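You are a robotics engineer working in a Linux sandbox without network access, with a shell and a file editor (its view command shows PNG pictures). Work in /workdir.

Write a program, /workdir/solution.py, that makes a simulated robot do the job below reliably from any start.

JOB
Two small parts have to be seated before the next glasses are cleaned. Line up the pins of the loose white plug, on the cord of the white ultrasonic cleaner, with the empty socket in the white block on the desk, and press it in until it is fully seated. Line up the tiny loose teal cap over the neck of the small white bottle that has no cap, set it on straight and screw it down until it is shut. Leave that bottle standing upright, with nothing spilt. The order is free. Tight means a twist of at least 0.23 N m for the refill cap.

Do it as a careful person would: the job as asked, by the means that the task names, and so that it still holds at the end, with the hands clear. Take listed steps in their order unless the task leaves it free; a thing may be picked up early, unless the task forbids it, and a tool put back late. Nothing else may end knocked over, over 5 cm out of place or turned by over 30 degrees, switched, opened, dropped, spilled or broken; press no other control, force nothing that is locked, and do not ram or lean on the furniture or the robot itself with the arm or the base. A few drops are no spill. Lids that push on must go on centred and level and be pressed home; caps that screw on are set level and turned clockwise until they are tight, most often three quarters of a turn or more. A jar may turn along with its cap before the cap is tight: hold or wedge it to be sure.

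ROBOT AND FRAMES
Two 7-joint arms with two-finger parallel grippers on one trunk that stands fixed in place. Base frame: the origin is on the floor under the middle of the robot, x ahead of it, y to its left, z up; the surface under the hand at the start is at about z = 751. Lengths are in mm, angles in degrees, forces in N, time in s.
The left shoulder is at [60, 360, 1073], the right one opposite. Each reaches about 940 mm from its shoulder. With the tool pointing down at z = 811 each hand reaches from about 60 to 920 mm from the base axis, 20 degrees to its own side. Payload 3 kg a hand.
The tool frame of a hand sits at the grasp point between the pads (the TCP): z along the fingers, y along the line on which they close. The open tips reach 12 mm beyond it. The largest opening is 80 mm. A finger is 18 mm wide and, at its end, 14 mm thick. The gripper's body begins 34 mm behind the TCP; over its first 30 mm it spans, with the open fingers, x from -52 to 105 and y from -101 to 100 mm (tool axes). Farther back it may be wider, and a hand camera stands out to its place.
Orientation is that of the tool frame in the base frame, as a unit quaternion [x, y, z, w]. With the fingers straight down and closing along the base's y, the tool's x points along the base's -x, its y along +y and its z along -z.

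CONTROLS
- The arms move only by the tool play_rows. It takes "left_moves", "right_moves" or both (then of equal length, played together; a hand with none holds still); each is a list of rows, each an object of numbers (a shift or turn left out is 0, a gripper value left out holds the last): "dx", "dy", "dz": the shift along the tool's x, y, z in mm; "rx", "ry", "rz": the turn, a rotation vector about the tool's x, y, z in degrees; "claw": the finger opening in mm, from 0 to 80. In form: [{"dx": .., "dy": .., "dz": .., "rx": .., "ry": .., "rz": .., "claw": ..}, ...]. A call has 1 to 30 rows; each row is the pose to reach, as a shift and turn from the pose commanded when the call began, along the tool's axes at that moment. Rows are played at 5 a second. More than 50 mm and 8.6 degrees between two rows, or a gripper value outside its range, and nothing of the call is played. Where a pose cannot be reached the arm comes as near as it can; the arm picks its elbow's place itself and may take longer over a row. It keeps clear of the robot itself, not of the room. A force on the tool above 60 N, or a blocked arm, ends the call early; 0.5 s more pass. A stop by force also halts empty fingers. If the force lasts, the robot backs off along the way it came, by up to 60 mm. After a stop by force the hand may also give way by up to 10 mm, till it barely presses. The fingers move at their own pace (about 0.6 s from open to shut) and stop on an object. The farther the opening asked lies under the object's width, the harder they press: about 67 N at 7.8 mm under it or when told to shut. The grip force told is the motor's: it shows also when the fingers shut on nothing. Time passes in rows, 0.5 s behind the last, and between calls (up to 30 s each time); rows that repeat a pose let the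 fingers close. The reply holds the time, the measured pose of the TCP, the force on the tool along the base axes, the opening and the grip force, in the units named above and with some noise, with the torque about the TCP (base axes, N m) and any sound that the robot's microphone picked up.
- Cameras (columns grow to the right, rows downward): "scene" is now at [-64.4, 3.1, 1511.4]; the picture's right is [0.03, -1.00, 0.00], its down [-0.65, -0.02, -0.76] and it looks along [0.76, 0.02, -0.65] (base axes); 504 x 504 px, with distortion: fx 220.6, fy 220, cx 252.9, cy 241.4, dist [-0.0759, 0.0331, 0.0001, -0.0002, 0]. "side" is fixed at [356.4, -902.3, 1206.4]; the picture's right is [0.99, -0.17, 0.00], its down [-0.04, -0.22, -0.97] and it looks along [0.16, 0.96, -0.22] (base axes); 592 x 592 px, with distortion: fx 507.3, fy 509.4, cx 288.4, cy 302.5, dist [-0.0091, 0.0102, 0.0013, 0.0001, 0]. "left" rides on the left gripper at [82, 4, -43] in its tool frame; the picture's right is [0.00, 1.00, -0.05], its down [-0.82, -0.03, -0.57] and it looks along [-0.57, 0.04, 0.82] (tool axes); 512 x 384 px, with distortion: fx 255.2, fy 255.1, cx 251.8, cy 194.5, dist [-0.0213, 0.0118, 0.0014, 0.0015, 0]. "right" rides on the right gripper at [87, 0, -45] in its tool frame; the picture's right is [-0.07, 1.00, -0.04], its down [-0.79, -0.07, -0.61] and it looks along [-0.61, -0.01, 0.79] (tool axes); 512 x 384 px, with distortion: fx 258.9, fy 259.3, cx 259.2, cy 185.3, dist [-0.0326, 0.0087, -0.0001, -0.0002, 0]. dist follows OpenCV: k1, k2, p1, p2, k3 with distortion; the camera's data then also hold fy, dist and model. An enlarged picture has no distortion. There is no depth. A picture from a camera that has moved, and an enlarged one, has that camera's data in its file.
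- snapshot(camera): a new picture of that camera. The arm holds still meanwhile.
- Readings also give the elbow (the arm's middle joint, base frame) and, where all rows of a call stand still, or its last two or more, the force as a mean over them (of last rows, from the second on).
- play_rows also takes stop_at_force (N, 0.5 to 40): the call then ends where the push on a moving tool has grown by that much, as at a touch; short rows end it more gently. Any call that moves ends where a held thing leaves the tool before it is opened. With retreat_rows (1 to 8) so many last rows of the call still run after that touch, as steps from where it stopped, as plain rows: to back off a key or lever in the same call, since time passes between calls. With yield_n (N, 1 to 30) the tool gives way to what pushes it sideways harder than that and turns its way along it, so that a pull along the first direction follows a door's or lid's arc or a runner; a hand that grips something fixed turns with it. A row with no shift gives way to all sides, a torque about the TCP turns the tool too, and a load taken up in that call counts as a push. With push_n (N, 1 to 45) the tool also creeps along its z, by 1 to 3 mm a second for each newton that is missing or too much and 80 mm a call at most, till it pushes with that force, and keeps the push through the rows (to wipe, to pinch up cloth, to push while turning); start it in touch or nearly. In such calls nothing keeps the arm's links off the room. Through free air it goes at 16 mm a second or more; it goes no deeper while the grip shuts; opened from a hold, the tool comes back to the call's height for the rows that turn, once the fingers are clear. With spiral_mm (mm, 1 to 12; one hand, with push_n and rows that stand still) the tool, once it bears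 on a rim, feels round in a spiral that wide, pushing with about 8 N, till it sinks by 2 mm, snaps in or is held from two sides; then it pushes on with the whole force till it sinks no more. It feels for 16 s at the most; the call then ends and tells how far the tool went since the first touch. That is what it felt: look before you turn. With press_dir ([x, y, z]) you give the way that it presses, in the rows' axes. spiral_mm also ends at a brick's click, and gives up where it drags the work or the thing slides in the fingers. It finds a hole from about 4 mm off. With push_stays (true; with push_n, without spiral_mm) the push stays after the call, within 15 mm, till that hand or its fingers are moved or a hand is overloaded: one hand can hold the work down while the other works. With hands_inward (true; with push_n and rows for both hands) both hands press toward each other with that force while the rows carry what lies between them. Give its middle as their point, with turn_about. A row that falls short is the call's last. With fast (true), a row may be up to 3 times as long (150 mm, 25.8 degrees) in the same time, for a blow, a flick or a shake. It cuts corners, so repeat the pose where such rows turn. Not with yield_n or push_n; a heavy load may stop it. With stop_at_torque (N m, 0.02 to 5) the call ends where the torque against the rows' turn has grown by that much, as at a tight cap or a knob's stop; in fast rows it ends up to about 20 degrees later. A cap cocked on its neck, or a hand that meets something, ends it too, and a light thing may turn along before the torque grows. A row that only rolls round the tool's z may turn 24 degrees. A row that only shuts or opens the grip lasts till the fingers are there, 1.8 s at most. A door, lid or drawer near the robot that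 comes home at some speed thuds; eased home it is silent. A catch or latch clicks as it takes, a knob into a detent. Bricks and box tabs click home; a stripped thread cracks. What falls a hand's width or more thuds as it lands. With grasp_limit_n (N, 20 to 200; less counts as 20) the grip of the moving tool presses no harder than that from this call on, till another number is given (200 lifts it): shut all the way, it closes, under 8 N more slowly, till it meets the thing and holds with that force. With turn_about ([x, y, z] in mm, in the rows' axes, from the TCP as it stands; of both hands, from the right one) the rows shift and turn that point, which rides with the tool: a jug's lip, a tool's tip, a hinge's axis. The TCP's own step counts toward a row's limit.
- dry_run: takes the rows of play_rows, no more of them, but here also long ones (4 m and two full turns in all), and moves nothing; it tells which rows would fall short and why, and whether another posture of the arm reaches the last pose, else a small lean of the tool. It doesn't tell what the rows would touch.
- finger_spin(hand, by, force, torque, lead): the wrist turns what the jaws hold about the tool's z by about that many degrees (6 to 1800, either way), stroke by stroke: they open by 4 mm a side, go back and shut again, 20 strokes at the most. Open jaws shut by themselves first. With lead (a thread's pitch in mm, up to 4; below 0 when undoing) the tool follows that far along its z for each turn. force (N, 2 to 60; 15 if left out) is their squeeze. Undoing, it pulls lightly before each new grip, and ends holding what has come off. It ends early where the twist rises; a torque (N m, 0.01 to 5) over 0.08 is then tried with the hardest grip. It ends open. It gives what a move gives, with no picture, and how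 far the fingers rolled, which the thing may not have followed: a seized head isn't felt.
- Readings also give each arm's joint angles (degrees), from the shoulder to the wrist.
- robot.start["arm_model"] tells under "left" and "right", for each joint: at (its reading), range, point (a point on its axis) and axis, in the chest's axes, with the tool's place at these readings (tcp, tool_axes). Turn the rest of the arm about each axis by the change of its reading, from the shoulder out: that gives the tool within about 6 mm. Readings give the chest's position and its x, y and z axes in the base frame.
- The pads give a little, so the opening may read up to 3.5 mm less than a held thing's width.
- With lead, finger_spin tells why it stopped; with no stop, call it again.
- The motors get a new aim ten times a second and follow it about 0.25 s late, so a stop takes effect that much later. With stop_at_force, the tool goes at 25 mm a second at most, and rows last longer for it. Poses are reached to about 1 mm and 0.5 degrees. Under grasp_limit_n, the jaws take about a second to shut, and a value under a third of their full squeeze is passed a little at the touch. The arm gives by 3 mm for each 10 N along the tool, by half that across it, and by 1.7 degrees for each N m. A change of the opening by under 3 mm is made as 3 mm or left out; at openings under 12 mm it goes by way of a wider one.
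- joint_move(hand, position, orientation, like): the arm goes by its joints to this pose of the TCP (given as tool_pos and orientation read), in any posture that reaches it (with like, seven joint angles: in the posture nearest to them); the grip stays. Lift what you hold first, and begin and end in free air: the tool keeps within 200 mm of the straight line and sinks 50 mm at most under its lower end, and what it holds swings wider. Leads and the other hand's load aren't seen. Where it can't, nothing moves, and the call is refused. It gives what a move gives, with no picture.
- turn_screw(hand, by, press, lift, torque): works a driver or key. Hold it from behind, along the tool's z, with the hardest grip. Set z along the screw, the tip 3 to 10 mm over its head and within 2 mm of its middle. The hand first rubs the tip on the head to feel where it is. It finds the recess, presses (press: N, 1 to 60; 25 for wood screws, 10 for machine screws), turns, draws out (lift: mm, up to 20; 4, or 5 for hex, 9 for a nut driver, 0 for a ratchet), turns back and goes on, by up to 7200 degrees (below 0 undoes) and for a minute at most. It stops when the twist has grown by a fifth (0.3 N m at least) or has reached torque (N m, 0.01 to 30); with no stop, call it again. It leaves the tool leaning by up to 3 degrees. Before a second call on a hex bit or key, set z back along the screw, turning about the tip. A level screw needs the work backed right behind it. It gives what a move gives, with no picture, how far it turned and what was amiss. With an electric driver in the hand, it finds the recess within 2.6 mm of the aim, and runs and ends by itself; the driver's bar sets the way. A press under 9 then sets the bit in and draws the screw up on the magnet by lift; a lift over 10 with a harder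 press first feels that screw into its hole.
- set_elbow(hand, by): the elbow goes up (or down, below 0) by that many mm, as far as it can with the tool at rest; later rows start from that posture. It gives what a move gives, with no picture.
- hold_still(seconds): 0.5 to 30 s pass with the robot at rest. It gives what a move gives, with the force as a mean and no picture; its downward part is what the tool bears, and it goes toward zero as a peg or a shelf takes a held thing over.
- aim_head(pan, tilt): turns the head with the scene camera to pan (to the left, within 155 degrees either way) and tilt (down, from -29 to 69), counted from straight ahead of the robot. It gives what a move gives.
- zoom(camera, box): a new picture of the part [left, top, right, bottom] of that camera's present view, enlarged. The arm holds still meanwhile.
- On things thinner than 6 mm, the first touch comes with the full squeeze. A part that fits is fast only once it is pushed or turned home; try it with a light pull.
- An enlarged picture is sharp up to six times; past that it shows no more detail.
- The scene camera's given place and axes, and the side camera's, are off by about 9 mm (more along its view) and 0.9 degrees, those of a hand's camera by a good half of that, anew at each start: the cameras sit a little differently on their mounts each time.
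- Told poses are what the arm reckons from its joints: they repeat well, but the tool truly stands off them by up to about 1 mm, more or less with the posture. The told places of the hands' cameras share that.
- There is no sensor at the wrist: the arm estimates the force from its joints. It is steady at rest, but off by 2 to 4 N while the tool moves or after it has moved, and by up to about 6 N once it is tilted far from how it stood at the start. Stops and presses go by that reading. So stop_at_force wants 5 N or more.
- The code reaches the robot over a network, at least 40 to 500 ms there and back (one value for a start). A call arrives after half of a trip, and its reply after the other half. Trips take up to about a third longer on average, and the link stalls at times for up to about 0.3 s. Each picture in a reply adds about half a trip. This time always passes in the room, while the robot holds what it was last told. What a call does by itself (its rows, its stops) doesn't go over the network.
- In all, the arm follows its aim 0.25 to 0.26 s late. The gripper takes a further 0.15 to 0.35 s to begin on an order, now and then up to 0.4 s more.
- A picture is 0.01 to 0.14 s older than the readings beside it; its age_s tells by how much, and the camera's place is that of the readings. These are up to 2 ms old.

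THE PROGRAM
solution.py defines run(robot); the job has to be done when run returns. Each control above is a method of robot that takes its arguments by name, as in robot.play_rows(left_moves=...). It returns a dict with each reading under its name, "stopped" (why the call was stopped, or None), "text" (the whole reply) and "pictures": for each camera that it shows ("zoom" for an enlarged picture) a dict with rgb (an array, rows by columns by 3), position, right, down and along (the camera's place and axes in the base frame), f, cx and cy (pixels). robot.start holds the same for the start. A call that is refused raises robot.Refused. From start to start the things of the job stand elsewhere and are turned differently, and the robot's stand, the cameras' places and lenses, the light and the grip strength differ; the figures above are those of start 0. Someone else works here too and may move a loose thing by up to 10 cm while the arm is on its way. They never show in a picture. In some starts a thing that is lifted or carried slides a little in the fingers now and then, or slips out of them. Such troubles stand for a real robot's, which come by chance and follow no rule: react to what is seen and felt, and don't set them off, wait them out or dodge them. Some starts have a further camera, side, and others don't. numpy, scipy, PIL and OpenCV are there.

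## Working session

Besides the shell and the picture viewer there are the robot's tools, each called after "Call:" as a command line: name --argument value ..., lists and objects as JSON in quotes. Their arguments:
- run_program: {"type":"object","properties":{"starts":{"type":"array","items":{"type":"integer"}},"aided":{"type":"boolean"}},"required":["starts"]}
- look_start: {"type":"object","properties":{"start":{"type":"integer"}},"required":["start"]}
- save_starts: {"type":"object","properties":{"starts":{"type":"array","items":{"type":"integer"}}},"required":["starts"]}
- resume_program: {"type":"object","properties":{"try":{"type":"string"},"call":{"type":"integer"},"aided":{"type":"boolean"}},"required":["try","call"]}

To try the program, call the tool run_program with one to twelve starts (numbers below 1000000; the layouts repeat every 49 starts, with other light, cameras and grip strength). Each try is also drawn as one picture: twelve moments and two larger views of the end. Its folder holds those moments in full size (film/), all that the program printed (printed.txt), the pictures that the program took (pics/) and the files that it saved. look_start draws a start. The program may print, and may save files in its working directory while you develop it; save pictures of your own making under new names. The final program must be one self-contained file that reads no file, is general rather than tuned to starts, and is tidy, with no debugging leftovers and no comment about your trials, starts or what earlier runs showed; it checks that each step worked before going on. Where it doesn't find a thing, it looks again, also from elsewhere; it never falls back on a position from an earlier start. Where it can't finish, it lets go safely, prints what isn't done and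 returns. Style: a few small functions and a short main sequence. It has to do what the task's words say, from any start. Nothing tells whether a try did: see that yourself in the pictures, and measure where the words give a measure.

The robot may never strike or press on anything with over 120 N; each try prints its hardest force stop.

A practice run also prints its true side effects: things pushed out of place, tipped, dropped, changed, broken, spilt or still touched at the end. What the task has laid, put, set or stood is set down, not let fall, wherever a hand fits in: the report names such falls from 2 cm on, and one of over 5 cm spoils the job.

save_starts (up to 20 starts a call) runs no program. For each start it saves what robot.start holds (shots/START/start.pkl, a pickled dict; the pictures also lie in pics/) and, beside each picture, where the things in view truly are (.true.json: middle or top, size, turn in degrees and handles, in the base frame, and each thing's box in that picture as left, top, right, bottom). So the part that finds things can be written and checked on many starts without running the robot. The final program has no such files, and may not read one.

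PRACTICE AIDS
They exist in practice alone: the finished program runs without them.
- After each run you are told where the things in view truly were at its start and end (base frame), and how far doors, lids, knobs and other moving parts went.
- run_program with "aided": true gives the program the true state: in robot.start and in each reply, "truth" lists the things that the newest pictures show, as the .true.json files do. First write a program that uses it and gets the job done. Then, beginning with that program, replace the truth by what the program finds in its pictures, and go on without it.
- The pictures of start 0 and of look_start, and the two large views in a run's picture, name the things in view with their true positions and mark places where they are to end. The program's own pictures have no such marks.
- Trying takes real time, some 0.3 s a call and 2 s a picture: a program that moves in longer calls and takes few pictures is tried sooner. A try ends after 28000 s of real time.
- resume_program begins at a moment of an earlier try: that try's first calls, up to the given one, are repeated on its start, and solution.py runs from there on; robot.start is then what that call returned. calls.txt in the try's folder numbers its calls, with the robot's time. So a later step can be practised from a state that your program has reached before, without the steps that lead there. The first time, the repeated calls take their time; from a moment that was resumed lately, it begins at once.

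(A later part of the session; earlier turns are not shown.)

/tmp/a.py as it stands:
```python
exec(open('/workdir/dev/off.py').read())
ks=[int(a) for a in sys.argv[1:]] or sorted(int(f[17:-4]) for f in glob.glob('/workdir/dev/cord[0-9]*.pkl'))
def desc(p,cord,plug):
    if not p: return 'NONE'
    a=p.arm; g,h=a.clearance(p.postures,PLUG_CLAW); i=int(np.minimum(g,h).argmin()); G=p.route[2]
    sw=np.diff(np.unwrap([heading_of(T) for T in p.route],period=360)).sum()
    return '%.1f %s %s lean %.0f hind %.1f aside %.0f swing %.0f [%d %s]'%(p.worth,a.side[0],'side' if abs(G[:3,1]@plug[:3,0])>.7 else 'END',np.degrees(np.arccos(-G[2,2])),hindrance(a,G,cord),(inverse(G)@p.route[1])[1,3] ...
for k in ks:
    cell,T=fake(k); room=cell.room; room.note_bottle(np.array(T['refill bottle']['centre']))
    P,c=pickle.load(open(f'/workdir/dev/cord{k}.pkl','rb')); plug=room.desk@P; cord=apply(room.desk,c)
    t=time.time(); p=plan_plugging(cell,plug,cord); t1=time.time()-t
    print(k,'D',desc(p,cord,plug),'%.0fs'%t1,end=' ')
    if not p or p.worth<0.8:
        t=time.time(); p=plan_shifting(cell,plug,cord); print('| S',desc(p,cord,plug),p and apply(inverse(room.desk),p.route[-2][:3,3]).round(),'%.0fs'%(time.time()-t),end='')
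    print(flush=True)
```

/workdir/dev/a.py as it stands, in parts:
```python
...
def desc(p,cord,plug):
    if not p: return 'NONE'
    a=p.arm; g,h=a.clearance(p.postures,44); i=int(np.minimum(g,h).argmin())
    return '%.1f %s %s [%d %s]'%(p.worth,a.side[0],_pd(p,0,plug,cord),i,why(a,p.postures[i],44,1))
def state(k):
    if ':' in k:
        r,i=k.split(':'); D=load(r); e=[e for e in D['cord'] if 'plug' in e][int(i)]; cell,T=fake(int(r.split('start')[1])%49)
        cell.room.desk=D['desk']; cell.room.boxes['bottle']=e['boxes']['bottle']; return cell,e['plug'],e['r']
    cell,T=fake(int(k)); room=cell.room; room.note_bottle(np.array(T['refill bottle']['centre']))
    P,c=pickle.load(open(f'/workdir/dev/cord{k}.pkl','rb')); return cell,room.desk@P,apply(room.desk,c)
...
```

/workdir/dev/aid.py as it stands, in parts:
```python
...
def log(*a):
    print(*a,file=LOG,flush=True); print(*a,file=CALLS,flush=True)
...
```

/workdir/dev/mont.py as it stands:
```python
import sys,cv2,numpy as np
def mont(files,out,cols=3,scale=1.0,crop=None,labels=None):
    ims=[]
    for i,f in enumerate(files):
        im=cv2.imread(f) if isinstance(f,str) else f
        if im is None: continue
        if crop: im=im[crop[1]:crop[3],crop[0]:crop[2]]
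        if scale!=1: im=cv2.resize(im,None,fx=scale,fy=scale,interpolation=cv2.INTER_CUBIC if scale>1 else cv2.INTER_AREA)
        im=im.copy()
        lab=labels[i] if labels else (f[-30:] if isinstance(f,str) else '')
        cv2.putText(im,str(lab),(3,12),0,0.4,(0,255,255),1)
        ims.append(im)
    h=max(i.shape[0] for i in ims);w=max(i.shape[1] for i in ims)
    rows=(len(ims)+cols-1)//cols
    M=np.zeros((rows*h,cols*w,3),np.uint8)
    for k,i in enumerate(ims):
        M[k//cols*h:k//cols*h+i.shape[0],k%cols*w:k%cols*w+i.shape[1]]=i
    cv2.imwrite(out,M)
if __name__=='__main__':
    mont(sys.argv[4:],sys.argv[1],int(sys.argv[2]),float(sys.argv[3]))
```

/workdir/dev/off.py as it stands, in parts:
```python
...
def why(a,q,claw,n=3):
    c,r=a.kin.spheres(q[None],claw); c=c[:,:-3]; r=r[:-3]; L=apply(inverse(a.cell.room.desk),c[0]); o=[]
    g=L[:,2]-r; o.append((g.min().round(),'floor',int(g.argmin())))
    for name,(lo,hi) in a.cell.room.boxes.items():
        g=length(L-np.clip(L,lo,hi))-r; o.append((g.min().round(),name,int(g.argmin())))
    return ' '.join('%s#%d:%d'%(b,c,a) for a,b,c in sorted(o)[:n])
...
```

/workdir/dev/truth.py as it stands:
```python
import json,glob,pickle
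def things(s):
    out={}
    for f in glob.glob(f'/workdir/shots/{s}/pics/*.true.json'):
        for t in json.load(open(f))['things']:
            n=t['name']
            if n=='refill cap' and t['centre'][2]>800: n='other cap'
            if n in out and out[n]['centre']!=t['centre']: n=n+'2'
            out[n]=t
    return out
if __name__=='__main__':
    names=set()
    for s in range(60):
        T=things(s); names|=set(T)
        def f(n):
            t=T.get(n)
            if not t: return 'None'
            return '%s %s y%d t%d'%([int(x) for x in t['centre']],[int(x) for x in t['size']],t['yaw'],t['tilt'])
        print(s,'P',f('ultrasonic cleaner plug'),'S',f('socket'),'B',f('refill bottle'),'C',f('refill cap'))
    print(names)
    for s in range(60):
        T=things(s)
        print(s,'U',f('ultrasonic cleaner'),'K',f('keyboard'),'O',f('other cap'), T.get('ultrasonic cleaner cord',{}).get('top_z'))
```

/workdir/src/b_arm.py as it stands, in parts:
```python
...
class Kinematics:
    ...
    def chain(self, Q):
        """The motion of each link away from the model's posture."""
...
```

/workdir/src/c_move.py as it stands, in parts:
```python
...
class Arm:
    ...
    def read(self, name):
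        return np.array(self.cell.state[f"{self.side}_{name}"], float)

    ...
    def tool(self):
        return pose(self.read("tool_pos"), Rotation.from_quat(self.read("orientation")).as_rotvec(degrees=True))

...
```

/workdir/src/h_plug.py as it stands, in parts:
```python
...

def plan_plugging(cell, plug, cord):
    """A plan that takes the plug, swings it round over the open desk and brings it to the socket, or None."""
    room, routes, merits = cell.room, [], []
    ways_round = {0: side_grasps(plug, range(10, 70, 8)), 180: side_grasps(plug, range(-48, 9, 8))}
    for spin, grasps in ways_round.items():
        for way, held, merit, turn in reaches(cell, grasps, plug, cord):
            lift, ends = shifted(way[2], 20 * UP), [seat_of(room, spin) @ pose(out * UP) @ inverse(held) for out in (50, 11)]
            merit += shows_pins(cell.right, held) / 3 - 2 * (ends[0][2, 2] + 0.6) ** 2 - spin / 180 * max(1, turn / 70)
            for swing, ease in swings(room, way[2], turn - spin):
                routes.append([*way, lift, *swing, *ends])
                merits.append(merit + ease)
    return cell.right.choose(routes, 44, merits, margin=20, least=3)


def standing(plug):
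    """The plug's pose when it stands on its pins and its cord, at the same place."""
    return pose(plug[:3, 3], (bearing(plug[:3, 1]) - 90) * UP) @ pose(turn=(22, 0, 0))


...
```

```bash
cd /workdir && cat dev/aid.py; cat dev/a.py; cat dev/off.py; grep -n -B12 -A14 leant runs/075_start373/long.txt | cut -c1-260 | head -90
```

```text
import pickle, time, traceback
np.set_printoptions(precision=2,suppress=True,linewidth=220)
LOG=open('log.txt','w'); CALLS=open('long.txt','w'); DATA={}; CELL=[]; DEPTH=[0]
def log(*a):
    print(*a,file=LOG,flush=True); print(*a,file=CALLS,flush=True)
def tr(cell=None): return {k:v[-1] for k,v in DATA.get('truth',{}).items()}
def brief(x):
    if isinstance(x,Fit): return 'Fit(%.2f %s)'%(x.share,brief(x.place))
    if isinstance(x,Plan): return 'Plan(%.2f %s %s %s)'%(x.worth,x.arm.side,x.postures[0].round(),brief(x.route[-1]))
    if isinstance(x,np.ndarray) and x.shape==(4,4): return '%s z%s h%.0f'%(x[:3,3].round(1),x[:3,2].round(2),heading_of(x))
    if isinstance(x,np.ndarray) and x.size>12: return 'arr%s'%(x.shape,)
    if isinstance(x,tuple): return ' | '.join(map(brief,x))
    if isinstance(x,float): return '%.2f'%x
    return str(x)
def show(arm,tag,names=()):
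    o=arm.cell.state;T=tr();h=arm.side
    log(tag,o['time'],o[h+'_tool_pos'],'F',o[h+'_wrist_force'],'gap',o[h+'_finger_gap'],*[(T[n]['centre'],T[n]['yaw'],T[n]['tilt']) for n in names if n in T])
def pack(v): return dict(rgb=cv2.imencode('.png',v.raw)[1],position=v.pose[:3,3],right=v.pose[:3,0],down=v.pose[:3,1],along=v.pose[:3,2],f=v.focal,cx=v.middle[0],cy=v.middle[1])
def dump(): pickle.dump(DATA,open('data.pkl','wb'))
class Spy:
    def __init__(s,r): s.r=r; s.start=r.start; s.Refused=r.Refused; s.note(r.start); s.n=0
    def note(s,o):
        for t in o.get('truth',[]):
            if t['name']=='refill cap' and t['centre'][1]>380 and t['centre'][2]>800: continue
            DATA.setdefault('truth',{}).setdefault(t['name'],[]).append(t)
        return o
    def __getattr__(s,n):
        def call(**k):
            s.n+=1
            try: o=s.note(getattr(s.r,n)(**k))
            except s.Refused as e:
                log('REFUSED',s.n,n,e,np.round(k.get('like',0)),np.round(k.get('position',0)),'from',CELL and 'hand' in k and CELL[0].state[k['hand']+'_joint angles']); raise
            h=k.get('hand') or ('left' if 'left_moves' in k else 'right' if 'right_moves' in k else None)
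            if h:
                extra=[l[:200] for l in o['text'].split('\n') if not l.startswith(('left_','right_','chest','head','time','right joints','left joints','stops so far'))]
                line=('   #%d'%s.n,n[:5],h[0],o['time'],o[h+'_tool_pos'],'F',o[h+'_wrist_force'],'Tz',o['left_ft_torque'][2],o['right_ft_torque'][2],'gap',o[h+'_finger_gap'],o[h+'_grasp_force'],np.round(o[h+'_joint angles']),{a:b for a,b in k.items() if a in('push_n','stop_at_force','spiral_mm')} or '',extra or '')
                (log if (extra and n=='play_rows' and 'stop_at_force' not in k) or (o['stopped'] and n!='play_rows') else lambda *a:print(*a,file=CALLS,flush=True))(*line)
            else: print('   #%d'%s.n,n,k.get('camera',''),file=CALLS)
            return o
        return call
_vi=View.__init__
def _v(s,p,*a): _vi(s,p,*a); s.raw=np.asarray(p['rgb'],np.uint8)
View.__init__=_v
_ci=Cell.__init__
def _c(s,r): _ci(s,Spy(r)); CELL[:]=[s]
Cell.__init__=_c
def trace(name,note=None,owner=None):
    f=getattr(owner,name) if owner else globals().get(name)
    if f is None: return
    def g(*a,**k):
        t=time.process_time()
        try: r=f(*a,**k)
        except Failed as e: log('#%d'%CELL[0].robot.n,name,'FAILED',e); raise
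        log('#%d'%CELL[0].robot.n,name,brief(r) if r is not None else '',(note(r,*a,**k) or '') if note else '','(%.0fs)'%(time.process_time()-t) if time.process_time()-t>5 else ''); return r
    g.__name__=name
    setattr(owner,name,g) if owner else globals().__setitem__(name,g)
def store(tag,**k): DATA.setdefault(tag,[]).append(k)
def _sv(r,cell):
    DATA['desk']=cell.room.desk; DATA['corr']=cell.corrections
    return 'socket %s yaw %.1f '%(cell.room.at(11,0,80).round(1),turn_of(cell.room.desk)[2]-90)+' '.join(str(np.r_[c[:3,3],turn_of(c)].round(1)) for c in cell.corrections.values())+' n=%d'%calibrate.n
trace('survey',_sv)
trace('measure',lambda r,c,s,f,**k:('cap' if s is CAP else 'bottle')+' '+getattr(c,'side','scene'))
trace('fit_plug',lambda r,room,v,c:store('fit_plug',views=[pack(x) for x in v],middle=c,r=tuple(fit_plug.last)) or 'share %.2f n%d sc %.0f'%(fit_plug.last.share,len(v),getattr(trace_cord,'score',0)))
trace('spot_plug',lambda r,room,v:store('cord' if len(v)>3 else 'cord0',views=[pack(x) for x in v],place=r,boxes=dict(room.boxes),score=trace_cord.score))
trace('find_plug',lambda r,cell:DATA['cord'][-1].update(plug=r[0],r=r[1]))
trace('hook',lambda r,arm,held,mouth,h,t:'held %s turn %d depth %.1f'%(brief(held),t,(arm.tool@held)[2,3]-mouth[2]))
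trace('stroke',lambda r,arm,*a:'%s gap %s F %s'%(arm.tool[:3,3].round(1),a[1],arm.other.read('wrist_force')))
for n in ('set_cap','plan_screwing','screw_cap'): trace(n)
def attempt(f,*a):
    try: f(*a); return True
    except Failed as e: log('failed',e)
    except Exception: log(traceback.format_exc())
    finally: dump()
trace('fit_cap',lambda r,v,m:store('fit_cap',views=[pack(x) for x in v],middle=m,r=tuple(r),truth=tr().get('refill cap')) or 'hollow %.2f'%fit_cap.hollow)
def _pd(p,cell,plug,cord,*a):
    if not p: return 'NONE'
    G=p.route[2]; sw=np.diff(np.unwrap([heading_of(T) for T in p.route],period=360)).sum()
    w=38; PLAY=14; up=len(p.route)>8 and (p.route[-1]@inverse(G)@plug)[2,1]<0; g=inverse(plug)@G
    return '{%s%s l%.0f r%.0f h%.1f a%.0f w%.0f}'%('SLV' if w<20 else 'side' if abs(G[:3,1]@plug[:3,0])>.7 else 'END','^'*int(up)+'H'*int(p.route[5][2,3]>950),np.degrees(np.arccos(-G[2,2])),np.degrees(np.arctan2(-g[0,2],-g[2,2])),hindrance(p.arm,G,cord,w+PLAY),(inverse(G)@p.route[1])[1,3],sw)
trace('plan_plugging',_pd); trace('plan_shifting',_pd); trace('plan_stretching',_pd)
for n in ('rearrange_cap','plan_dragging','shift_plug','drag_plug','insert_plug','press_plug','socket_is_empty','find_bottle'): trace(n)
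PN=['ultrasonic cleaner plug']
def resumed(robot,desk,corr):
    class R:
        start=dict(robot.start); Refused=robot.Refused
        def __getattr__(s,n): return getattr(robot,n)
    R.start['pictures']={}
    for c in ('scene','left','right'):
        o=robot.snapshot(camera=c); p=dict(R.start['pictures'],**o['pictures']); R.start.update(o); R.start['pictures']=p
    cell=Cell(R()); DATA['desk']=cell.room.desk=np.array(desk); DATA['corr']={k:np.array(v) for k,v in corr.items()}; cell.corrections={k:np.array(v) for k,v in corr.items()}
    return cell
def finish(cell):
    if cell.room.desk is not None: cell.view(cell.room.at(-200,180,40),380)
    U=DATA.get('truth',{}).get('ultrasonic cleaner')
    if U: log('CLEANER moved',np.subtract(U[-1]['centre'],U[0]['centre']))
    log('END',cell.state['time']); dump()
    cell.do('aim_head',pan=120,tilt=0)
@contextlib.contextmanager
def watch(cell,plan,side=112,slope=25):
    """debug: the left camera watches every move of the right arm"""
    L=cell.left; rest=L.rest; mv=Arm.move
    def m(s,*a,**k):
        r=mv(s,*a,**k)
        if s is cell.right and length((s.tool-DATA.get('wl',0))[:3,3])>21:
            DATA['wl']=s.tool
            v=L.view((s.tool[:3,3]*3+cell.room.at(*CORD_OUTLET))/4,150); store('watch',view=pack(v),n=cell.robot.n); U=DATA['truth']['ultrasonic cleaner']
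            log('   watch',cell.robot.n,apply(inverse(cell.room.desk),s.tool[:3,3]).round(),np.subtract(U[-1]['centre'],U[0]['centre']))
        return r
    if plan.arm is cell.right and L.aim(cell.room.at(-130,100,60),side,slope,560): L.rest=L.tool; Arm.move=m
    try: yield
    finally: Arm.move=mv; L.rest=rest
# a.py K | RUN:idx ... offline planner
exec(open('/workdir/dev/ds.py').read())
src=open('/workdir/dev/aid.py').read(); exec(src[src.index('def _pd'):src.index("trace('plan_plugging'")])
ks=sys.argv[1:] or sorted((f[17:-4] for f in glob.glob('/workdir/dev/cord[0-9]*.pkl')),key=int)
def desc(p,cord,plug):
    if not p: return 'NONE'
    a=p.arm; g,h=a.clearance(p.postures,44); i=int(np.minimum(g,h).argmin())
    return '%.1f %s %s [%d %s]'%(p.worth,a.side[0],_pd(p,0,plug,cord),i,why(a,p.postures[i],44,1))
def state(k):
    if ':' in k:
        r,i=k.split(':'); D=load(r); e=[e for e in D['cord'] if 'plug' in e][int(i)]; cell,T=fake(int(r.split('start')[1])%49)
        cell.room.desk=D['desk']; cell.room.boxes['bottle']=e['boxes']['bottle']; return cell,e['plug'],e['r']
    cell,T=fake(int(k)); room=cell.room; room.note_bottle(np.array(T['refill bottle']['centre']))
    P,c=pickle.load(open(f'/workdir/dev/cord{k}.pkl','rb')); return cell,room.desk@P,apply(room.desk,c)
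if __name__=='__main__':
  for k in ks:
    cell,plug,cord=state(k); room=cell.room
    t=time.time(); p=plan_plugging(cell,plug,cord); t1=time.time()-t
    out='%s roll %.0f D %s %.0fs'%(k,np.degrees(np.arctan2(-plug[2,0],plug[2,2])),desc(p,cord,plug),t1)
    if (not p or p.worth<0) and os.environ.get('S'):
        if os.environ['S']=='1': t=time.time(); p=plan_shifting(cell,plug,cord); out+=' | S %s %s %.0fs'%(desc(p,cord,plug),p and apply(inverse(room.desk),p.route[-2][:3,3]).round(),time.time()-t)
        if is_hooked(plug,cord): t=time.time(); out+=' | U %s %.0fs'%(desc(plan_stretching(cell,plug,cord),cord,plug),time.time()-t)
    print(out,flush=True)
import sys,glob,pickle,os,time
sys.path.insert(0,'/workdir/dev')
from truth import things
exec(''.join(open(f).read() for f in sorted(glob.glob('/workdir/src/[a-y]_*.py'))))
np.set_printoptions(precision=2,suppress=True,linewidth=220)
class Fake:
    def __init__(s,k): s.start=pickle.load(open(f'/workdir/shots/{k}/start.pkl','rb'))
def fake(k):
    cell=Cell(Fake(k)); T=things(k); S=T['socket']
    cell.room.desk=pose(S['centre'],(0,0,S['yaw']+90))@pose((-11,0,-80))
    for a in (cell.left,cell.right):
        Q,ok=a.kin.solve(a.read('joint angles')[None],a.rest[None]); setq(a,Q[0])
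    return cell,T
def setq(a,q):
    T=a.kin.chain(np.array(q,float)[None])[0,6]@a.kin.tool; s=a.cell.state
    s[a.side+'_joint angles']=q; s[a.side+'_tool_pos']=T[:3,3]; s[a.side+'_orientation']=Rotation.from_matrix(T[:3,:3]).as_quat()
def why(a,q,claw,n=3):
    c,r=a.kin.spheres(q[None],claw); c=c[:,:-3]; r=r[:-3]; L=apply(inverse(a.cell.room.desk),c[0]); o=[]
    g=L[:,2]-r; o.append((g.min().round(),'floor',int(g.argmin())))
    for name,(lo,hi) in a.cell.room.boxes.items():
        g=length(L-np.clip(L,lo,hi))-r; o.append((g.min().round(),name,int(g.argmin())))
    return ' '.join('%s#%d:%d'%(b,c,a) for a,b,c in sorted(o)[:n])
RAISED=(0,13,17,20,22,27,28,32,33,37,43,44,47)
def guess_plug(k,T):
    t=T['ultrasonic cleaner plug']; tilt=t['tilt']*(-1 if k in RAISED else 1)
    return pose(t['centre'],t['yaw']*UP)@pose(turn=(tilt,0,0))@pose(9.5*UP)
128-   #117 play_ r 164.1 [712.1, -109.7, 839.5] F [-0.2, -0.2, -0.4] Tz 0.05 0.09 gap 38.6 45.4 [ 39.  45. -22.  90.  21.  48. -66.]  
129-   #118 play_ r 166.5 [712.8, -133.4, 839.8] F [-0.1, 0.9, -1.4] Tz 0.06 0.26 gap 38.6 46.1 [ 46.  47. -33.  92.  31.  50. -10.]  
130-   #119 play_ r 168.9 [713.1, -157.1, 840.0] F [1.1, 1.3, 0.1] Tz 0.04 0.06 gap 38.6 45.6 [ 53.  51. -44.  93.  42.  54.  46.]  
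131-   #120 play_ r 171.3 [714.1, -181.0, 839.0] F [1.6, 1.6, -0.8] Tz 0.04 0.0 gap 37.3 39.1 [ 58.  56. -52.  94.  51.  57. 104.]  
132-   #121 play_ r 174.4 [822.0, -243.7, 838.6] F [-0.2, 0.1, -2.4] Tz 0.03 0.08 gap 37.3 39.3 [ 52.  71. -49.  80. 140.   6.  94.]  
133-   #122 zoom right
134-  in hand 0.98 [ 0.41  0.82 -0.36] [3.85 0.7  1.83]
135-   #123 play_ r 176.2 [845.6, -244.8, 838.7] F [-1.4, 0.0, -2.7] Tz 0.08 0.21 gap 37.3 38.7 [ 37.  65. -29.  72. 118.  -4. 101.]  
136-   #124 play_ r 177.4 [845.1, -244.8, 838.1] F [-1.3, -2.0, -1.9] Tz 0.05 0.56 gap 37.3 39.0 [ 36.  65. -27.  70. 120.  -5.  97.]  
137-  near 177.4 [845.1, -244.8, 838.1] F [-1.3, -2.0, -1.9] gap 37.3 ([860.0, -245.0, 834.0], -93.0, 88) ([901.0, -249.0, 836.0], -94.0, 90)
138-   #125 play_ r 179.7 [856.1, -246.1, 839.4] F [-2.5, -2.8, -1.1] Tz 0.03 0.16 gap 37.0 37.7 [ 28.  65. -17.  65. 114. -10.  95.] {'stop_at_force': 8} ["stopped in row 9 (right hand): the force on the tool changed by as much as was asked; the commanded pos
139-  touch 16.1 179.7 [856.1, -246.1, 839.4] F [-2.5, -2.8, -1.1] gap 37.0 ([871.0, -247.0, 836.0], -94.0, 89)
140:   #126 play_ r 183.5 [868.1, -246.2, 838.9] F [-3.8, -8.5, -0.9] Tz -0.03 -0.13 gap 36.2 44.2 [ 13.  69.  10.  55.  99. -22.  88.] {'push_n': 15, 'spiral_mm': 5} ['the right tool went since the first touch: [12.0, -0.4, -0.7]', 'the right forearm leant on
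141-  spiral 4.1 183.5 [868.1, -246.2, 838.9] F [-3.8, -8.5, -0.9] gap 36.2 ([883.0, -247.0, 836.0], -95.0, 90)
142:   #127 play_ r 184.3 [867.8, -246.1, 838.8] F [4.4, -6.6, -1.9] Tz -0.06 -0.12 gap 36.2 44.1 [ 13.  69.  10.  55.  99. -22.  88.] {'stop_at_force': 15} ['the right forearm leant on something, up to 71 N', 'hardest press of base, trunk or arm so far: 66 N'
143-  in 4.4 184.3 [867.8, -246.1, 838.8] F [4.4, -6.6, -1.9] gap 36.2 ([883.0, -247.0, 836.0], -95.0, 90)
144:   #128 play_ r 185.9 [868.5, -245.3, 838.3] F [-0.4, -0.9, -2.7] Tz -0.04 0.08 gap 52.1 0.0 [ 14.  69.   9.  56.  99. -22.  89.]  ['the right forearm leant on something, up to 53 N', 'hardest press of base, trunk or arm so far: 66 N']
145:   #129 play_ r 187.4 [833.9, -243.6, 864.5] F [-0.5, -1.0, -2.3] Tz -0.02 0.11 gap 52.1 0.0 [ 37.  60. -27.  75. 122.  -6.  94.]  ['the right forearm leant on something, up to 7 N', 'hardest press of base, trunk or arm so far: 66 N']
146-#129 insert_plug   
147-   #130 joint r 189.6 [756.0, -314.6, 842.4] F [0.4, -0.5, -0.4] Tz 0.01 0.04 gap 52.1 0.1 [ 32.  43. -25. 103.  97.  11.  88.]  ['hardest press of base, trunk or arm so far: 66 N']
148-   #131 joint r 191.3 [670.4, -323.3, 893.0] F [0.7, -0.5, 0.0] Tz 0.05 0.05 gap 52.1 0.1 [ 34.  24. -28. 124.  56.  21.  84.]  ['hardest press of base, trunk or arm so far: 66 N']
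149-   #132 joint r 193.6 [612.2, -295.8, 951.1] F [0.1, -1.3, -0.3] Tz 0.03 0.12 gap 52.1 0.0 [ 45.   8. -37. 134.  -9.  28.  71.]  ['hardest press of base, trunk or arm so far: 66 N']
150-   #133 joint r 195.9 [669.3, -260.0, 979.7] F [0.1, -0.7, -2.1] Tz 0.05 -0.13 gap 52.1 0.0 [ 53.  16. -39. 124. -73.  34.  50.]  ['hardest press of base, trunk or arm so far: 66 N']
151-   #134 joint r 197.7 [748.4, -226.7, 943.6] F [-1.8, -1.5, -2.1] Tz 0.01 0.02 gap 52.1 0.1 [  53.   36.  -38.  111. -116.   41.   31.]  ['hardest press of base, trunk or arm so far: 66 N']
152-   #135 joint r 199.2 [795.1, -241.1, 835.6] F [-0.1, 0.7, -1.9] Tz 0.03 -0.19 gap 52.1 0.0 [  50.   59.  -42.  100. -148.   44.   16.]  ['hardest press of base, trunk or arm so far: 66 N']
153-  press with right [ 794.8 -241.6  835.8] z[ 0.99 -0.07 -0.09] h-4
154-   #136 play_ r 202.4 [795.0, -241.0, 835.7] F [0.0, 0.7, -1.9] Tz 0.02 -0.21 gap 1.1 0.1 [  50.   59.  -42.  100. -148.   44.   16.]  ['hardest press of base, trunk or arm so far: 66 N']
155-   #137 play_ r 206.2 [839.6, -245.1, 835.7] F [-1.0, -0.7, -3.0] Tz 0.04 -0.17 gap 1.1 0.1 [  45.   64.  -41.   89. -149.   39.   16.] {'stop_at_force': 6} ['hardest press of base, trunk or arm so far: 66 N']
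156-  touch 13.1 206.2 [839.6, -245.1, 835.7] F [-1.0, -0.7, -3.0] gap 1.1 ([883.0, -247.0, 836.0], -96.0, 90)
157-   #138 play_ r 207.0 [840.5, -245.2, 835.6] F [-1.0, -0.4, -3.1] Tz 0.02 -0.22 gap 1.1 0.0 [  45.   64.  -41.   89. -149.   39.   16.]  ['hardest press of base, trunk or arm so far: 66 N']
158-  press 12.2 207.0 [840.5, -245.2, 835.6] F [-1.0, -0.4, -3.1] gap 1.1 ([883.0, -247.0, 836.0], -96.0, 90)
159-   #139 play_ r 207.8 [842.2, -245.0, 836.0] F [-0.8, -0.2, -2.5] Tz 0.02 -0.18 gap 1.1 0.0 [  45.   64.  -41.   88. -149.   39.   15.]  ['hardest press of base, trunk or arm so far: 66 N']
```

```bash
cd /workdir && cat dev/ds.py; grep -n "plan_plugging" runs/075_start373/log.txt runs/069_start282/log.txt | cut -c1-220; grep -n -B8 -A3 leant runs/069_start282/long.txt | cut -c1-200 | head -40; ls runs | tail -40 | tr '\n' ' '
```

```text
exec(open('/workdir/dev/off.py').read())
from mont import mont
def load(run): return pickle.load(open(f'/workdir/runs/{run}/data.pkl','rb'))
def bgr(v): return np.ascontiguousarray(np.clip(v.rgb if isinstance(v,View) else v['rgb'],0,255).astype(np.uint8)[...,::-1])
def calib(D):
    v=View(D['scene_socket'][0]); px=find_holes(v,831); P=v.on_level(px,831); sights=[('scene',v,px)]
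    for cam,tag in (('left','left_socket'),('right','socket')):
        for p in D[tag]:
            v=View(p); sights.append((cam,v,find_holes(v,831)))
    return calibrate(sights,pose(P.mean(0)-[0,0,80]))
def draw(v,shape,place,half=None):
    im=bgr(v); im=np.clip(im*(200/np.percentile(im,98)),0,255).astype(np.uint8)
    for p in outline(shape,place,v)[1]: cv2.circle(im,tuple((p*8).round().astype(int)),6,(0,0,255),-1,cv2.LINE_AA,3)
    if half:
        c=v.project(place[:3,3]); r=int(half*v.scale(place[:3,3])); im=cv2.resize(cv2.getRectSubPix(im,(2*r,2*r),tuple(c.round())),(300,300),interpolation=cv2.INTER_CUBIC)
    return im
def unpack(p): return View(dict(p,rgb=cv2.imdecode(p['rgb'],1)))
def runs(*pats): return [os.path.basename(d) for p in pats for d in sorted(glob.glob('/workdir/runs/%s*'%p))]
def sheet(ims,cols,out='/tmp/m.png'):
    h=max(i.shape[0] for i in ims); w=max(i.shape[1] for i in ims); rows=-(-len(ims)//cols); M=np.zeros((rows*h,cols*w,3),np.uint8)
    for k,i in enumerate(ims):
        if i.ndim==2: i=np.dstack([np.clip(i,0,255).astype(np.uint8)]*3)
        M[k//cols*h:k//cols*h+i.shape[0],k%cols*w:k%cols*w+i.shape[1]]=i
    cv2.imwrite(out,M)
def label(im,t): cv2.putText(im,t,(3,14),0,0.45,(0,255,255),1,cv2.LINE_AA); return im
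runs/075_start373/log.txt:9:#90 plan_plugging Plan(1.28 right [ 29.  32. -14. 104.  40.  39. -88.] [ 861.3 -246.2  838.7] z[ 0.83 -0.06 -0.56] h-4) {side l20 r5 h0.0 a-0 w-259} 
runs/069_start282/log.txt:9:#94 plan_plugging  NONE 
runs/069_start282/log.txt:22:#162 plan_plugging  NONE 
runs/069_start282/log.txt:31:#236 plan_plugging Plan(0.99 right [  55.   37.  -37.  103.   30.   57. -142.] [ 786.1 -132.2  822.8] z[ 0.83  0.05 -0.56] h4) {side l8 r-2 h0.0 a0 w-324} (6s)
runs/069_start282/log.txt:44:#316 plan_plugging  NONE 
runs/069_start282/log.txt:53:#385 plan_plugging Plan(0.46 right [-10.  23.  32. 148. -12. -18. -17.] [ 785.  -132.3  820.1] z[ 0.98  0.06 -0.17] h4) {side l33 r12 h0.0 a0 w137} 
runs/069_start282/log.txt:65:#451 plan_plugging Plan(0.93 right [  1.  22.  20. 148. -22. -21.  -5.] [ 785.  -132.3  820.1] z[ 0.98  0.06 -0.17] h4) {side l34 r12 h0.0 a0 w138} 
runs/069_start282/log.txt:83:#537 plan_plugging Plan(0.99 right [ -34.   28.   57.  139.  -72.   18. -177.] [ 786.9 -130.2  823.5] z[ 0.7  -0.24 -0.67] h162) {side l19 r-19 h0.0 a0 w-277} 
runs/069_start282/log.txt:95:#605 plan_plugging Plan(0.91 right [  27.   17.   11.  153.   22.  -24. -100.] [ 786.1 -132.2  822.8] z[ 0.83  0.05 -0.56] h4) {side l32 r-1 h1.3 a-0 w-290} 
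733-  in hand 0.95 [ 0.78 -0.78 -0.98] [ 8.46 -2.32 -4.07]
734-   #637 play_ r 982.4 [770.5, -131.4, 824.1] F [-5.0, 2.0, -3.0] Tz 0.05 0.08 gap 37.7 48.8 [ 50.  60. -29.  82. 123.  -5.  91.]  
735-   #638 play_ r 983.7 [769.2, -132.7, 824.2] F [-5.0, 0.9, -2.5] Tz -0.05 0.12 gap 37.7 48.5 [ 50.  60. -29.  82. 123.  -5.  91.]  
736-   #639 play_ r 984.9 [770.1, -132.6, 824.3] F [-4.4, 0.0, -2.7] Tz 0.01 0.2 gap 37.7 48.7 [ 50.  60. -30.  82. 124.  -4.  91.]  
737-   #640 play_ r 986.2 [769.6, -132.2, 824.6] F [-3.5, 0.7, -1.9] Tz -0.05 0.08 gap 37.7 48.6 [ 50.  60. -30.  82. 124.  -4.  91.]  
738-  near 986.2 [769.6, -132.2, 824.6] F [-3.5, 0.7, -1.9] gap 37.7 ([784.0, -132.0, 820.0], -88.0, 89) ([825.0, -130.0, 819.0], -86.0, 90)
739-   #641 play_ r 988.7 [780.5, -131.7, 824.3] F [-4.6, 0.2, -2.9] Tz 0.12 0.01 gap 37.7 48.4 [ 46.  60. -24.  79. 118.  -7.  92.] {'stop_at_force': 8} ["stopped in row 9 (right hand): the force on 
740-  touch 16.3 988.7 [780.5, -131.7, 824.3] F [-4.6, 0.2, -2.9] gap 37.7 ([795.0, -131.0, 819.0], -88.0, 88)
741:   #642 play_ r 995.8 [788.5, -131.2, 824.3] F [-4.7, 3.2, 0.5] Tz 0.04 0.16 gap 37.6 48.7 [ 39.  61. -14.  75. 109. -14.  94.] {'push_n': 15, 'spiral_mm': 5} ['the right tool went since the first
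742-  spiral 8.3 995.8 [788.5, -131.2, 824.3] F [-4.7, 3.2, 0.5] gap 37.6 ([803.0, -131.0, 819.0], -89.0, 89)
743:   #643 play_ r 996.6 [788.2, -131.2, 824.3] F [-4.7, 3.6, 0.1] Tz 0.05 0.11 gap 37.6 48.9 [ 38.  61. -14.  75. 108. -15.  94.] {'stop_at_force': 15} ['the right forearm leant on something, up to 
744-  in 8.6 996.6 [788.2, -131.2, 824.3] F [-4.7, 3.6, 0.1] gap 37.6 ([803.0, -131.0, 819.0], -89.0, 89)
745:   #644 play_ r 998.1 [788.5, -131.2, 824.4] F [-3.3, 0.1, -2.9] Tz 0.02 0.04 gap 51.6 0.0 [ 39.  61. -14.  75. 109. -14.  94.]  ['the right forearm leant on something, up to 49 N', 'hardest press
746:   #645 play_ r 999.9 [737.3, -130.5, 870.2] F [-2.0, -1.3, -2.4] Tz 0.12 0.04 gap 51.6 0.1 [ 57.  52. -33.  92. 122.  -6.  92.]  ['the right forearm leant on something, up to 27 N', 'hardest pres
747-#645 insert_plug   
748-   #646 joint r 1002.4 [677.3, -170.7, 847.0] F [-1.3, 0.2, -1.6] Tz 0.11 0.07 gap 51.6 0.1 [ 50.  36. -29. 115.  83.  16.  92.]  ['hardest press of base, trunk or arm so far: 49 N']
749-   #647 joint r 1004.3 [596.1, -105.2, 863.5] F [-0.6, -0.9, -2.3] Tz 0.11 0.09 gap 51.6 0.2 [ 52.  26. -27. 122.  36.  31.  86.]  ['hardest press of base, trunk or arm so far: 49 N']
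068_start263 068_start277 068_start282 068_start288 069_start263 069_start269 069_start277 069_start282 069_start288 070_start294 070_start295 070_start297 070_start298 070_start303 070_start307 070_start309 070_start311 071_start307 071_start312 071_start314 071_start319 071_start322 071_start326 071_start331 071_start337 072_start307 073_start307 074_start307 075_start356 075_start365 075_start366 075_start367 075_start369 075_start370 075_start371 075_start372 075_start373 075_start374 076_start356 077_start371 
```

```bash
cd /workdir && cat > /tmp/q.py <<'E'
__name__='x'
exec(open('/workdir/dev/a.py').read())
def sig(a,Q):
    k=a.kin; Q=np.array(Q,float).reshape(-1,7); T=k.chain(Q); tool=T[:,6]@k.tool
    axes = np.einsum("bjkl,jl->bjk", T[..., :3, :3], k.axes)
    points = np.einsum("bjkl,jl->bjk", T[..., :3, :3], k.points) + T[..., :3, 3]
    J = np.concatenate([np.cross(axes, tool[:, None, :3, 3] - points) / 300, axes], 2)
    return np.linalg.svd(J)[1][:,-1]
for st,Qs in (('075_start373:0',[[52,71,-49,80,140,6,94],[36,65,-27,70,120,-5,97],[28,65,-17,65,114,-10,95],[13,69,10,55,99,-22,88]]),('069_start282:-1',[[50,60,-30,82,124,-4,91],[46,60,-24,79,118,-7,92],[39,61,-14,75,109,-14,94]])):
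    cell,plug,cord=state(st); a=cell.right
    for q in Qs: print(q,why(a,np.array(q,float),44),sig(a,q))
    p=plan_plugging(cell,plug,cord); print(desc(p,cord,plug)); print(p.postures.round()); print(sig(a,p.postures)); print([why(a,q,44,1) for q in p.postures[-2:]])
E
OMP_NUM_THREADS=1 python /tmp/q.py
```

```text
[52, 71, -49, 80, 140, 6, 94] shelf end#22:57 floor#18:63 shelf#30:63 [0.19]
[36, 65, -27, 70, 120, -5, 97] shelf#30:33 shelf end#30:33 block#1:48 [0.09]
[28, 65, -17, 65, 114, -10, 95] shelf end#30:16 shelf#30:17 block#1:34 [0.06]
[13, 69, 10, 55, 99, -22, 88] shelf end#30:-2 shelf#30:-1 block#1:25 [0.03]
1.3 r {side l20 r5 h0.0 a-0 w-259} [4 shelf end#26:24]
[[ 29.  32. -14. 104.  40.  39. -88.]
 [ 28.  41. -11. 100.  43.  34. -89.]
 [ 28.  46.  -9.  97.  44.  33. -90.]
 [ 29.  43. -10.  98.  43.  34. -89.]
 [ 41.  46. -25.  90.  23.  49. -67.]
 [ 48.  48. -36.  91.  34.  51. -11.]
 [ 54.  52. -46.  92.  44.  55.  45.]
 [ 59.  57. -54.  93.  53.  59. 103.]
 [ 51.  70. -48.  79. 143.   5.  90.]
 [ 40.  71. -37.  66. 128.  -2.  97.]]
[0.4  0.38 0.37 0.38 0.37 0.38 0.39 0.4  0.19 0.11]
['shelf end#22:55', 'shelf end#30:27']
[50, 60, -30, 82, 124, -4, 91] shelf#30:14 shelf end#30:14 block#0:44 [0.12]
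[46, 60, -24, 79, 118, -7, 92] shelf#30:10 shelf end#30:10 block#0:36 [0.09]
[39, 61, -14, 75, 109, -14, 94] shelf#30:2 shelf end#30:4 block#0:30 [0.06]
-0.3 r {side l32 r-0 h1.3 a0 w-278} [9 shelf end#30:14]
[[ 68.  20. -24. 151.  26. -19. -83.]
 [ 55.  32. -16. 143.  17. -24. -76.]
 [ 52.  38. -14. 138.  15. -25. -75.]
 [ 53.  34. -15. 139.  16. -23. -76.]
 [ 48.  25. -16. 126.  13.  30. -80.]
 [ 59.  32. -29. 120.  26.  35. -17.]
 [ 67.  40. -41. 113.  40.  42.  47.]
 [ 72.  51. -51. 105.  51.  51. 113.]
 [ 67.  68. -51.  90. 159.   8.  78.]
 [ 59.  70. -46.  79. 153.   3.  80.]]
[0.16 0.25 0.28 0.26 0.4  0.44 0.44 0.43 0.27 0.21]
['shelf end#30:51', 'shelf end#30:14']
```

```bash
cd /workdir && cat > /tmp/q.py <<'E'
import sys
ARGS=sys.argv[1:]
__name__='x'
exec(open('/workdir/dev/a.py').read())
import inspect
s=open('/workdir/src/h_plug.py').read(); i=s.index('def plan_plugging'); j=s.index('def standing')
exec(s[i:j].replace('def plan_plugging','def pp4').replace('(50, 11)','(50, 4)'))
for st in ARGS:
    try: cell,plug,cord=state(st)
    except Exception as e: print(st,'--',e); continue
    a=cell.right
    p=plan_plugging(cell,plug,cord); q=pp4(cell,plug,cord)
    print(st,desc(p,cord,plug),'||',desc(q,cord,plug),flush=True)
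E
export OMP_NUM_THREADS=1; L=$(ls runs | grep -E '^(070|071|075|069)' | sed 's/$/:-1/'); n=$(echo $L | wc -w); A=$(echo $L | cut -d' ' -f1-16); B=$(echo $L | cut -d' ' -f17-); python /tmp/q.py $A > /tmp/o1 2>&1 & python /tmp/q.py $B > /tmp/o2 2>&1; wait; cat /tmp/o1 /tmp/o2
```

```text
069_start263:-1 2.6 r {side l12 r0 h0.0 a0 w192} [9 block#0:34] || 2.6 r {side l12 r0 h0.0 a0 w192} [9 block#0:27]
069_start269:-1 -2.5 r {sideH l34 r-22 h0.0 a-0 w113} [7 shelf end#22:16] || -3.2 r {sideH l34 r-22 h0.0 a-0 w113} [9 block#1:9]
069_start277:-1 1.2 r {side l1 r-0 h0.0 a-0 w-286} [9 block#0:36] || 1.1 r {side l1 r-0 h0.0 a-0 w-286} [9 block#0:29]
069_start282:-1 -0.3 r {side l32 r-0 h1.3 a0 w-278} [9 shelf end#30:14] || -0.4 r {side l32 r-0 h1.3 a0 w-266} [2 floor#10:15]
069_start288:-1 0.2 r {side l16 r22 h0.0 a-0 w215} [9 block#0:18] || -0.3 r {side l16 r22 h0.0 a-0 w215} [9 block#0:11]
070_start294:-1 -0.4 r {side l2 r0 h1.6 a0 w-324} [9 shelf#30:21] || -0.4 r {side l2 r0 h1.6 a0 w-324} [9 shelf#30:25]
070_start295:-1 2.4 r {side l20 r-0 h0.0 a0 w-112} [9 block#18:22] || 1.9 r {side l12 r-0 h0.0 a-0 w-112} [9 block#20:23]
070_start297:-1 1.7 r {side l9 r-0 h0.0 a0 w241} [9 lamp#29:27] || 1.7 r {side l9 r-0 h0.0 a0 w241} [9 lamp#29:21]
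070_start298:-1 -0.0 r {side l29 r18 h0.0 a-0 w-240} [9 block#20:15] || -0.1 r {sideH l29 r11 h0.0 a-0 w110} [2 floor#22:13]
070_start303:-1 0.6 r {sideH l11 r3 h0.0 a0 w80} [0 shelf end#11:23] || 0.3 r {sideH l11 r3 h0.0 a0 w80} [0 shelf end#11:23]
070_start307:-1 NONE || NONE
070_start309:-1 1.0 r {side l11 r3 h0.0 a0 w-252} [0 shelf end#11:17] || 0.9 r {side l11 r3 h0.0 a0 w-252} [0 shelf end#11:17]
070_start311:-1 -0.6 r {side^ l21 r5 h0.0 a0 w-378} [5 shelf#26:33] || -0.6 r {side^ l21 r5 h0.0 a0 w-378} [9 block#0:29]
071_start307:-1 NONE || NONE
071_start312:-1 2.6 r {side l11 r0 h0.0 a-0 w194} [9 block#0:34] || 2.6 r {side l11 r0 h0.0 a-0 w194} [9 block#0:27]
071_start314:-1 0.3 r {side l50 r11 h0.0 a-0 w-242} [8 floor#22:14] || 0.3 r {side l50 r11 h0.0 a-0 w-242} [8 floor#22:14]
071_start319:-1 0.4 r {side l20 r-22 h0.0 a0 w166} [9 block#1:18] || -0.4 r {side l19 r-22 h0.0 a-0 w166} [9 block#1:13]
071_start322:-1 -1.1 r {side l24 r22 h0.0 a-0 w-80} [9 block#1:16] || -1.9 r {side l20 r22 h0.0 a0 w-80} [8 floor#22:11]
071_start326:-1 -0.1 r {side^ l4 r-0 h0.0 a-0 w-62} [9 block#0:34] || -0.1 r {side^ l4 r-0 h0.0 a-0 w-62} [9 block#0:27]
071_start331:-1 1.4 r {side l14 r0 h0.0 a0 w-318} [9 block#0:34] || 1.4 r {side l14 r0 h0.0 a0 w-318} [9 block#0:27]
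071_start337:-1 2.0 r {side l26 r-0 h0.0 a-0 w193} [2 floor#22:23] || 2.0 r {side l26 r-0 h0.0 a-0 w193} [2 floor#22:23]
075_start356:-1 -0.9 r {side l27 r-22 h0.0 a0 w214} [9 shelf end#27:7] || -2.2 r {side l21 r-27 h0.0 a0 w202} [9 block#1:9]
075_start365:-1 2.7 r {side l15 r-0 h0.0 a0 w-53} [0 shelf end#17:20] || 2.7 r {side l15 r-0 h0.0 a0 w-53} [0 shelf end#17:20]
075_start366:-1 1.7 r {side l2 r0 h0.0 a0 w-2} [0 shelf end#22:17] || NONE
075_start367:-1 -0.8 r {sideH l16 r0 h0.8 a0 w97} [2 cleaner#20:19] || -0.8 r {sideH l16 r0 h0.8 a0 w97} [2 cleaner#20:19]
075_start369:-1 -0.2 r {sideH l29 r11 h0.0 a0 w157} [3 shelf end#27:11] || -0.2 r {sideH l29 r11 h0.0 a0 w157} [3 shelf end#27:11]
075_start370:-1 1.2 r {side l52 r-0 h0.0 a0 w-217} [2 floor#20:21] || 1.2 r {side l52 r-0 h0.0 a0 w-217} [2 floor#20:21]
075_start371:-1 2.4 r {side l14 r-0 h0.0 a0 w232} [6 shelf end#26:23] || 2.4 r {side l14 r-0 h0.0 a0 w232} [6 shelf end#26:23]
075_start372:-1 1.4 r {side l44 r-0 h0.0 a0 w-226} [9 block#20:29] || 1.4 r {side l44 r-0 h0.0 a0 w-226} [9 block#20:23]
075_start373:-1 1.3 r {side l20 r5 h0.0 a-0 w-259} [4 shelf end#26:24] || 1.3 r {side l20 r5 h0.0 a-0 w-259} [9 shelf end#30:22]
075_start374:-1 0.2 r {sideH l31 r-11 h0.0 a0 w133} [9 shelf end#26:14] || 0.0 r {sideH l31 r-11 h0.0 a0 w133} [9 shelf end#26:13]
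```

```bash
cd /workdir && grep -hE "^  (touch|spiral|in) [0-9]" runs/0{6[5-9],7}*/log.txt | awk '{printf "%s %s; ", $1, $2} $1=="in"{print ""}' | sed 's/^touch [0-9.-]*; touch/touch/' | column -c 200; grep -n -A14 "in hand" runs/075_start365/long.txt | cut -c1-220 | head -20
```

```text
144:  in hand 0.93 [0.33 0.73 2.13] [-3.04  0.07  5.12]
145-   #133 play_ r 204.1 [721.9, -182.5, 839.3] F [3.9, 1.1, -1.7] Tz 0.04 -0.04 gap 37.8 23.1 [ 44.  45. -30. 119.  -1. -19.  38.]  
146-   #134 play_ r 205.3 [722.5, -183.1, 838.9] F [3.4, -0.3, -1.4] Tz 0.11 -0.03 gap 37.8 23.4 [ 42.  44. -28. 119.  -2. -20.  38.]  
147-   #135 play_ r 206.6 [722.4, -182.9, 838.4] F [1.6, 1.1, -1.1] Tz 0.07 -0.07 gap 37.8 22.8 [ 44.  45. -29. 119.  -1. -19.  38.]  
148-   #136 play_ r 207.9 [722.3, -184.1, 838.8] F [1.5, 0.8, 0.3] Tz 0.09 -0.2 gap 37.8 23.2 [ 43.  44. -28. 119.  -2. -19.  38.]  
149-  near 207.9 [722.3, -184.1, 838.8] F [1.5, 0.8, 0.3] gap 37.8 ([736.0, -184.0, 834.0], -92.0, 93) ([775.0, -187.0, 834.0], -95.0, 90)
150-   #137 play_ r 210.5 [734.7, -184.6, 838.7] F [3.4, 1.6, -0.7] Tz 0.08 -0.46 gap 37.1 23.0 [ 42.  45. -28. 116.  -2. -17.  37.] {'stop_at_force': 8} ["stopped in row 10 (right hand): the force on the tool changed by
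151-  touch 14.6 210.5 [734.7, -184.6, 838.7] F [3.4, 1.6, -0.7] gap 37.1 ([747.0, -185.0, 833.0], -93.0, 92)
152-   #138 play_ r 212.1 [734.8, -184.4, 838.7] F [2.3, 2.8, -0.6] Tz 0.1 -0.45 gap 36.8 22.8 [ 43.  46. -29. 116.  -1. -17.  37.] {'stop_at_force': 15} ["stopped in row 5 (right hand): the force on the tool changed by 
153-  in 14.6 212.1 [734.8, -184.4, 838.7] F [2.3, 2.8, -0.6] gap 36.8 ([747.0, -185.0, 833.0], -94.0, 92)
154-   #139 play_ r 213.3 [735.0, -184.2, 838.8] F [2.8, 1.1, -0.4] Tz 0.1 -0.12 gap 51.8 0.6 [ 41.  45. -28. 116.  -2. -17.  37.]  
155-   #140 play_ r 215.2 [687.2, -183.9, 889.4] F [3.6, -0.2, -1.6] Tz 0.12 -0.05 gap 51.8 0.1 [ 51.  34. -34. 128.   0. -18.  35.]  
156-#140 insert_plug   
157-   #141 joint r 217.3 [582.5, -176.9, 901.3] F [1.3, 0.1, -2.1] Tz -0.02 -0.06 gap 51.8 0.0 [ 53.  15. -32. 142.  -3.   1.  20.]  
158-   #142 joint r 218.8 [510.5, -108.0, 952.6] F [2.4, 2.3, -1.4] Tz 0.05 -0.16 gap 51.8 0.1 [ 66.  -0. -37. 144. -28.  20.  16.]  
--
371:  in hand 0.98 [-0.57  0.33 -0.04] [-0.63  1.91 -0.51]
372-   #315 play_ r 488.6 [717.8, -183.6, 836.0] F [3.1, 2.1, -2.4] Tz -0.02 -0.28 gap 36.2 23.0 [  41.   40.  -24.  109. -140.   29.  -10.]  
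373-   #316 play_ r 489.9 [719.0, -183.1, 837.0] F [2.1, 3.6, -2.4] Tz -0.02 -0.38 gap 36.2 22.5 [  41.   40.  -25.  109. -138.   28.  -11.]  
374-   #317 play_ r 491.1 [718.5, -182.4, 837.5] F [2.9, 2.3, -2.7] Tz -0.03 -0.25 gap 36.2 23.3 [  41.   40.  -25.  109. -139.   28.  -10.]  bash: column: command not found
```

```bash
cd /workdir && cat > /tmp/g.py <<'E'
import re,glob
for f in sorted(glob.glob('runs/06[2-9]*/log.txt')+glob.glob('runs/07*/log.txt')):
    out=[];sock=None;on=False
    for l in open(f):
        if l.startswith('  near'):
            on=True; m=re.findall(r'\(\[([\d.]+),',l); sock=float(m[1]) if len(m)>1 else None; out.append('|')
        m=re.match(r'  (touch|spiral|in) ([\d.-]+) ',l)
        if m and on:
            t=re.findall(r'\(\[([\d.]+),',l); out.append('%s%s(%s)'%(m[1][0],m[2],'%.0f'%(sock-float(t[0])-13.5) if t and sock else ''))
            if m[1]=='in': on=False
        if 'press with' in l: on=False
        if 'not in the socket' in l: out.append('FELL')
    if out: print(f[5:-8],' '.join(out))
E
python /tmp/g.py
```

```text
062_start263 | t20.0(22) s15.7(18) | t20.0(22) s16.1(18) | t19.7(22) s15.7(18) | t5.5(6) i4.7(4)
062_start288 | t12.2(12) i7.0(6)
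063_start260 | t12.1(10) i7.3(6)
063_start262 | t12.0(12) i10.7(10)
068_start260 | t19.3(18) s5.7(6) i5.8(6)
068_start263 | t6.1(6) i6.1(6)
068_start288 | t12.0(12) i7.8(8)
069_start263 | t5.9(6) i4.7(4)
069_start269 | t14.6(12) i14.5(12)
069_start277 | t14.0(14) i6.0(6)
069_start282 | t22.0(20) s18.1(16) | t16.3(16) s8.3(8) i8.6(8)
069_start288 | t12.4(12) i7.4(8)
070_start294 | t16.0(16) s3.8(4) i3.8(4)
070_start295 | t19.0(18) s13.5(14) i13.5(14)
070_start297 | t7.2(6) i7.2(6)
070_start298 | t7.4(6) i7.1(6)
070_start303 | t6.4(6) i6.4(6)
070_start307 | t19.7(14) s8.4(20) i3.1(20) FELL FELL
070_start309 | t17.0(16) s9.7(10) i9.7(10)
070_start311 | t14.5(14) i6.8(6)
071_start312 | t21.0(20) s15.7(14) | t18.9(18) s0.7(0) i1.1(2)
071_start314 | t13.8(14) i12.9(14)
071_start319 | t12.9(12) i9.5(8)
071_start322 | t10.4(10) i10.3(10)
071_start326 | t13.0(14) i10.4(12)
071_start331 | t6.2(6) i6.0(6)
071_start337 | t17.9(18) s3.6(4) i3.6(4)
075_start356 | t17.6(18) s8.6(8) i8.6(8)
075_start365 | t14.6(14) i14.6(14) FELL FELL | t7.1(6) i5.3(4)
075_start366 | t18.2(18) s8.7(8) i10.6(10)
075_start367 | t6.8(6) i6.8(6)
075_start369 | t10.3(10) i7.3(8)
075_start370 | t11.6(12) i7.9(8)
075_start371 | t12.1(12) i6.5(6)
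075_start372 | t6.6(6) i6.6(6)
075_start373 | t16.1(16) s4.1(4) i4.4(4)
075_start374 | t12.6(12) i7.3(8)
076_start356 | t11.8(10) i7.9(6)
077_start371 | t12.2(12) i6.4(6)
```

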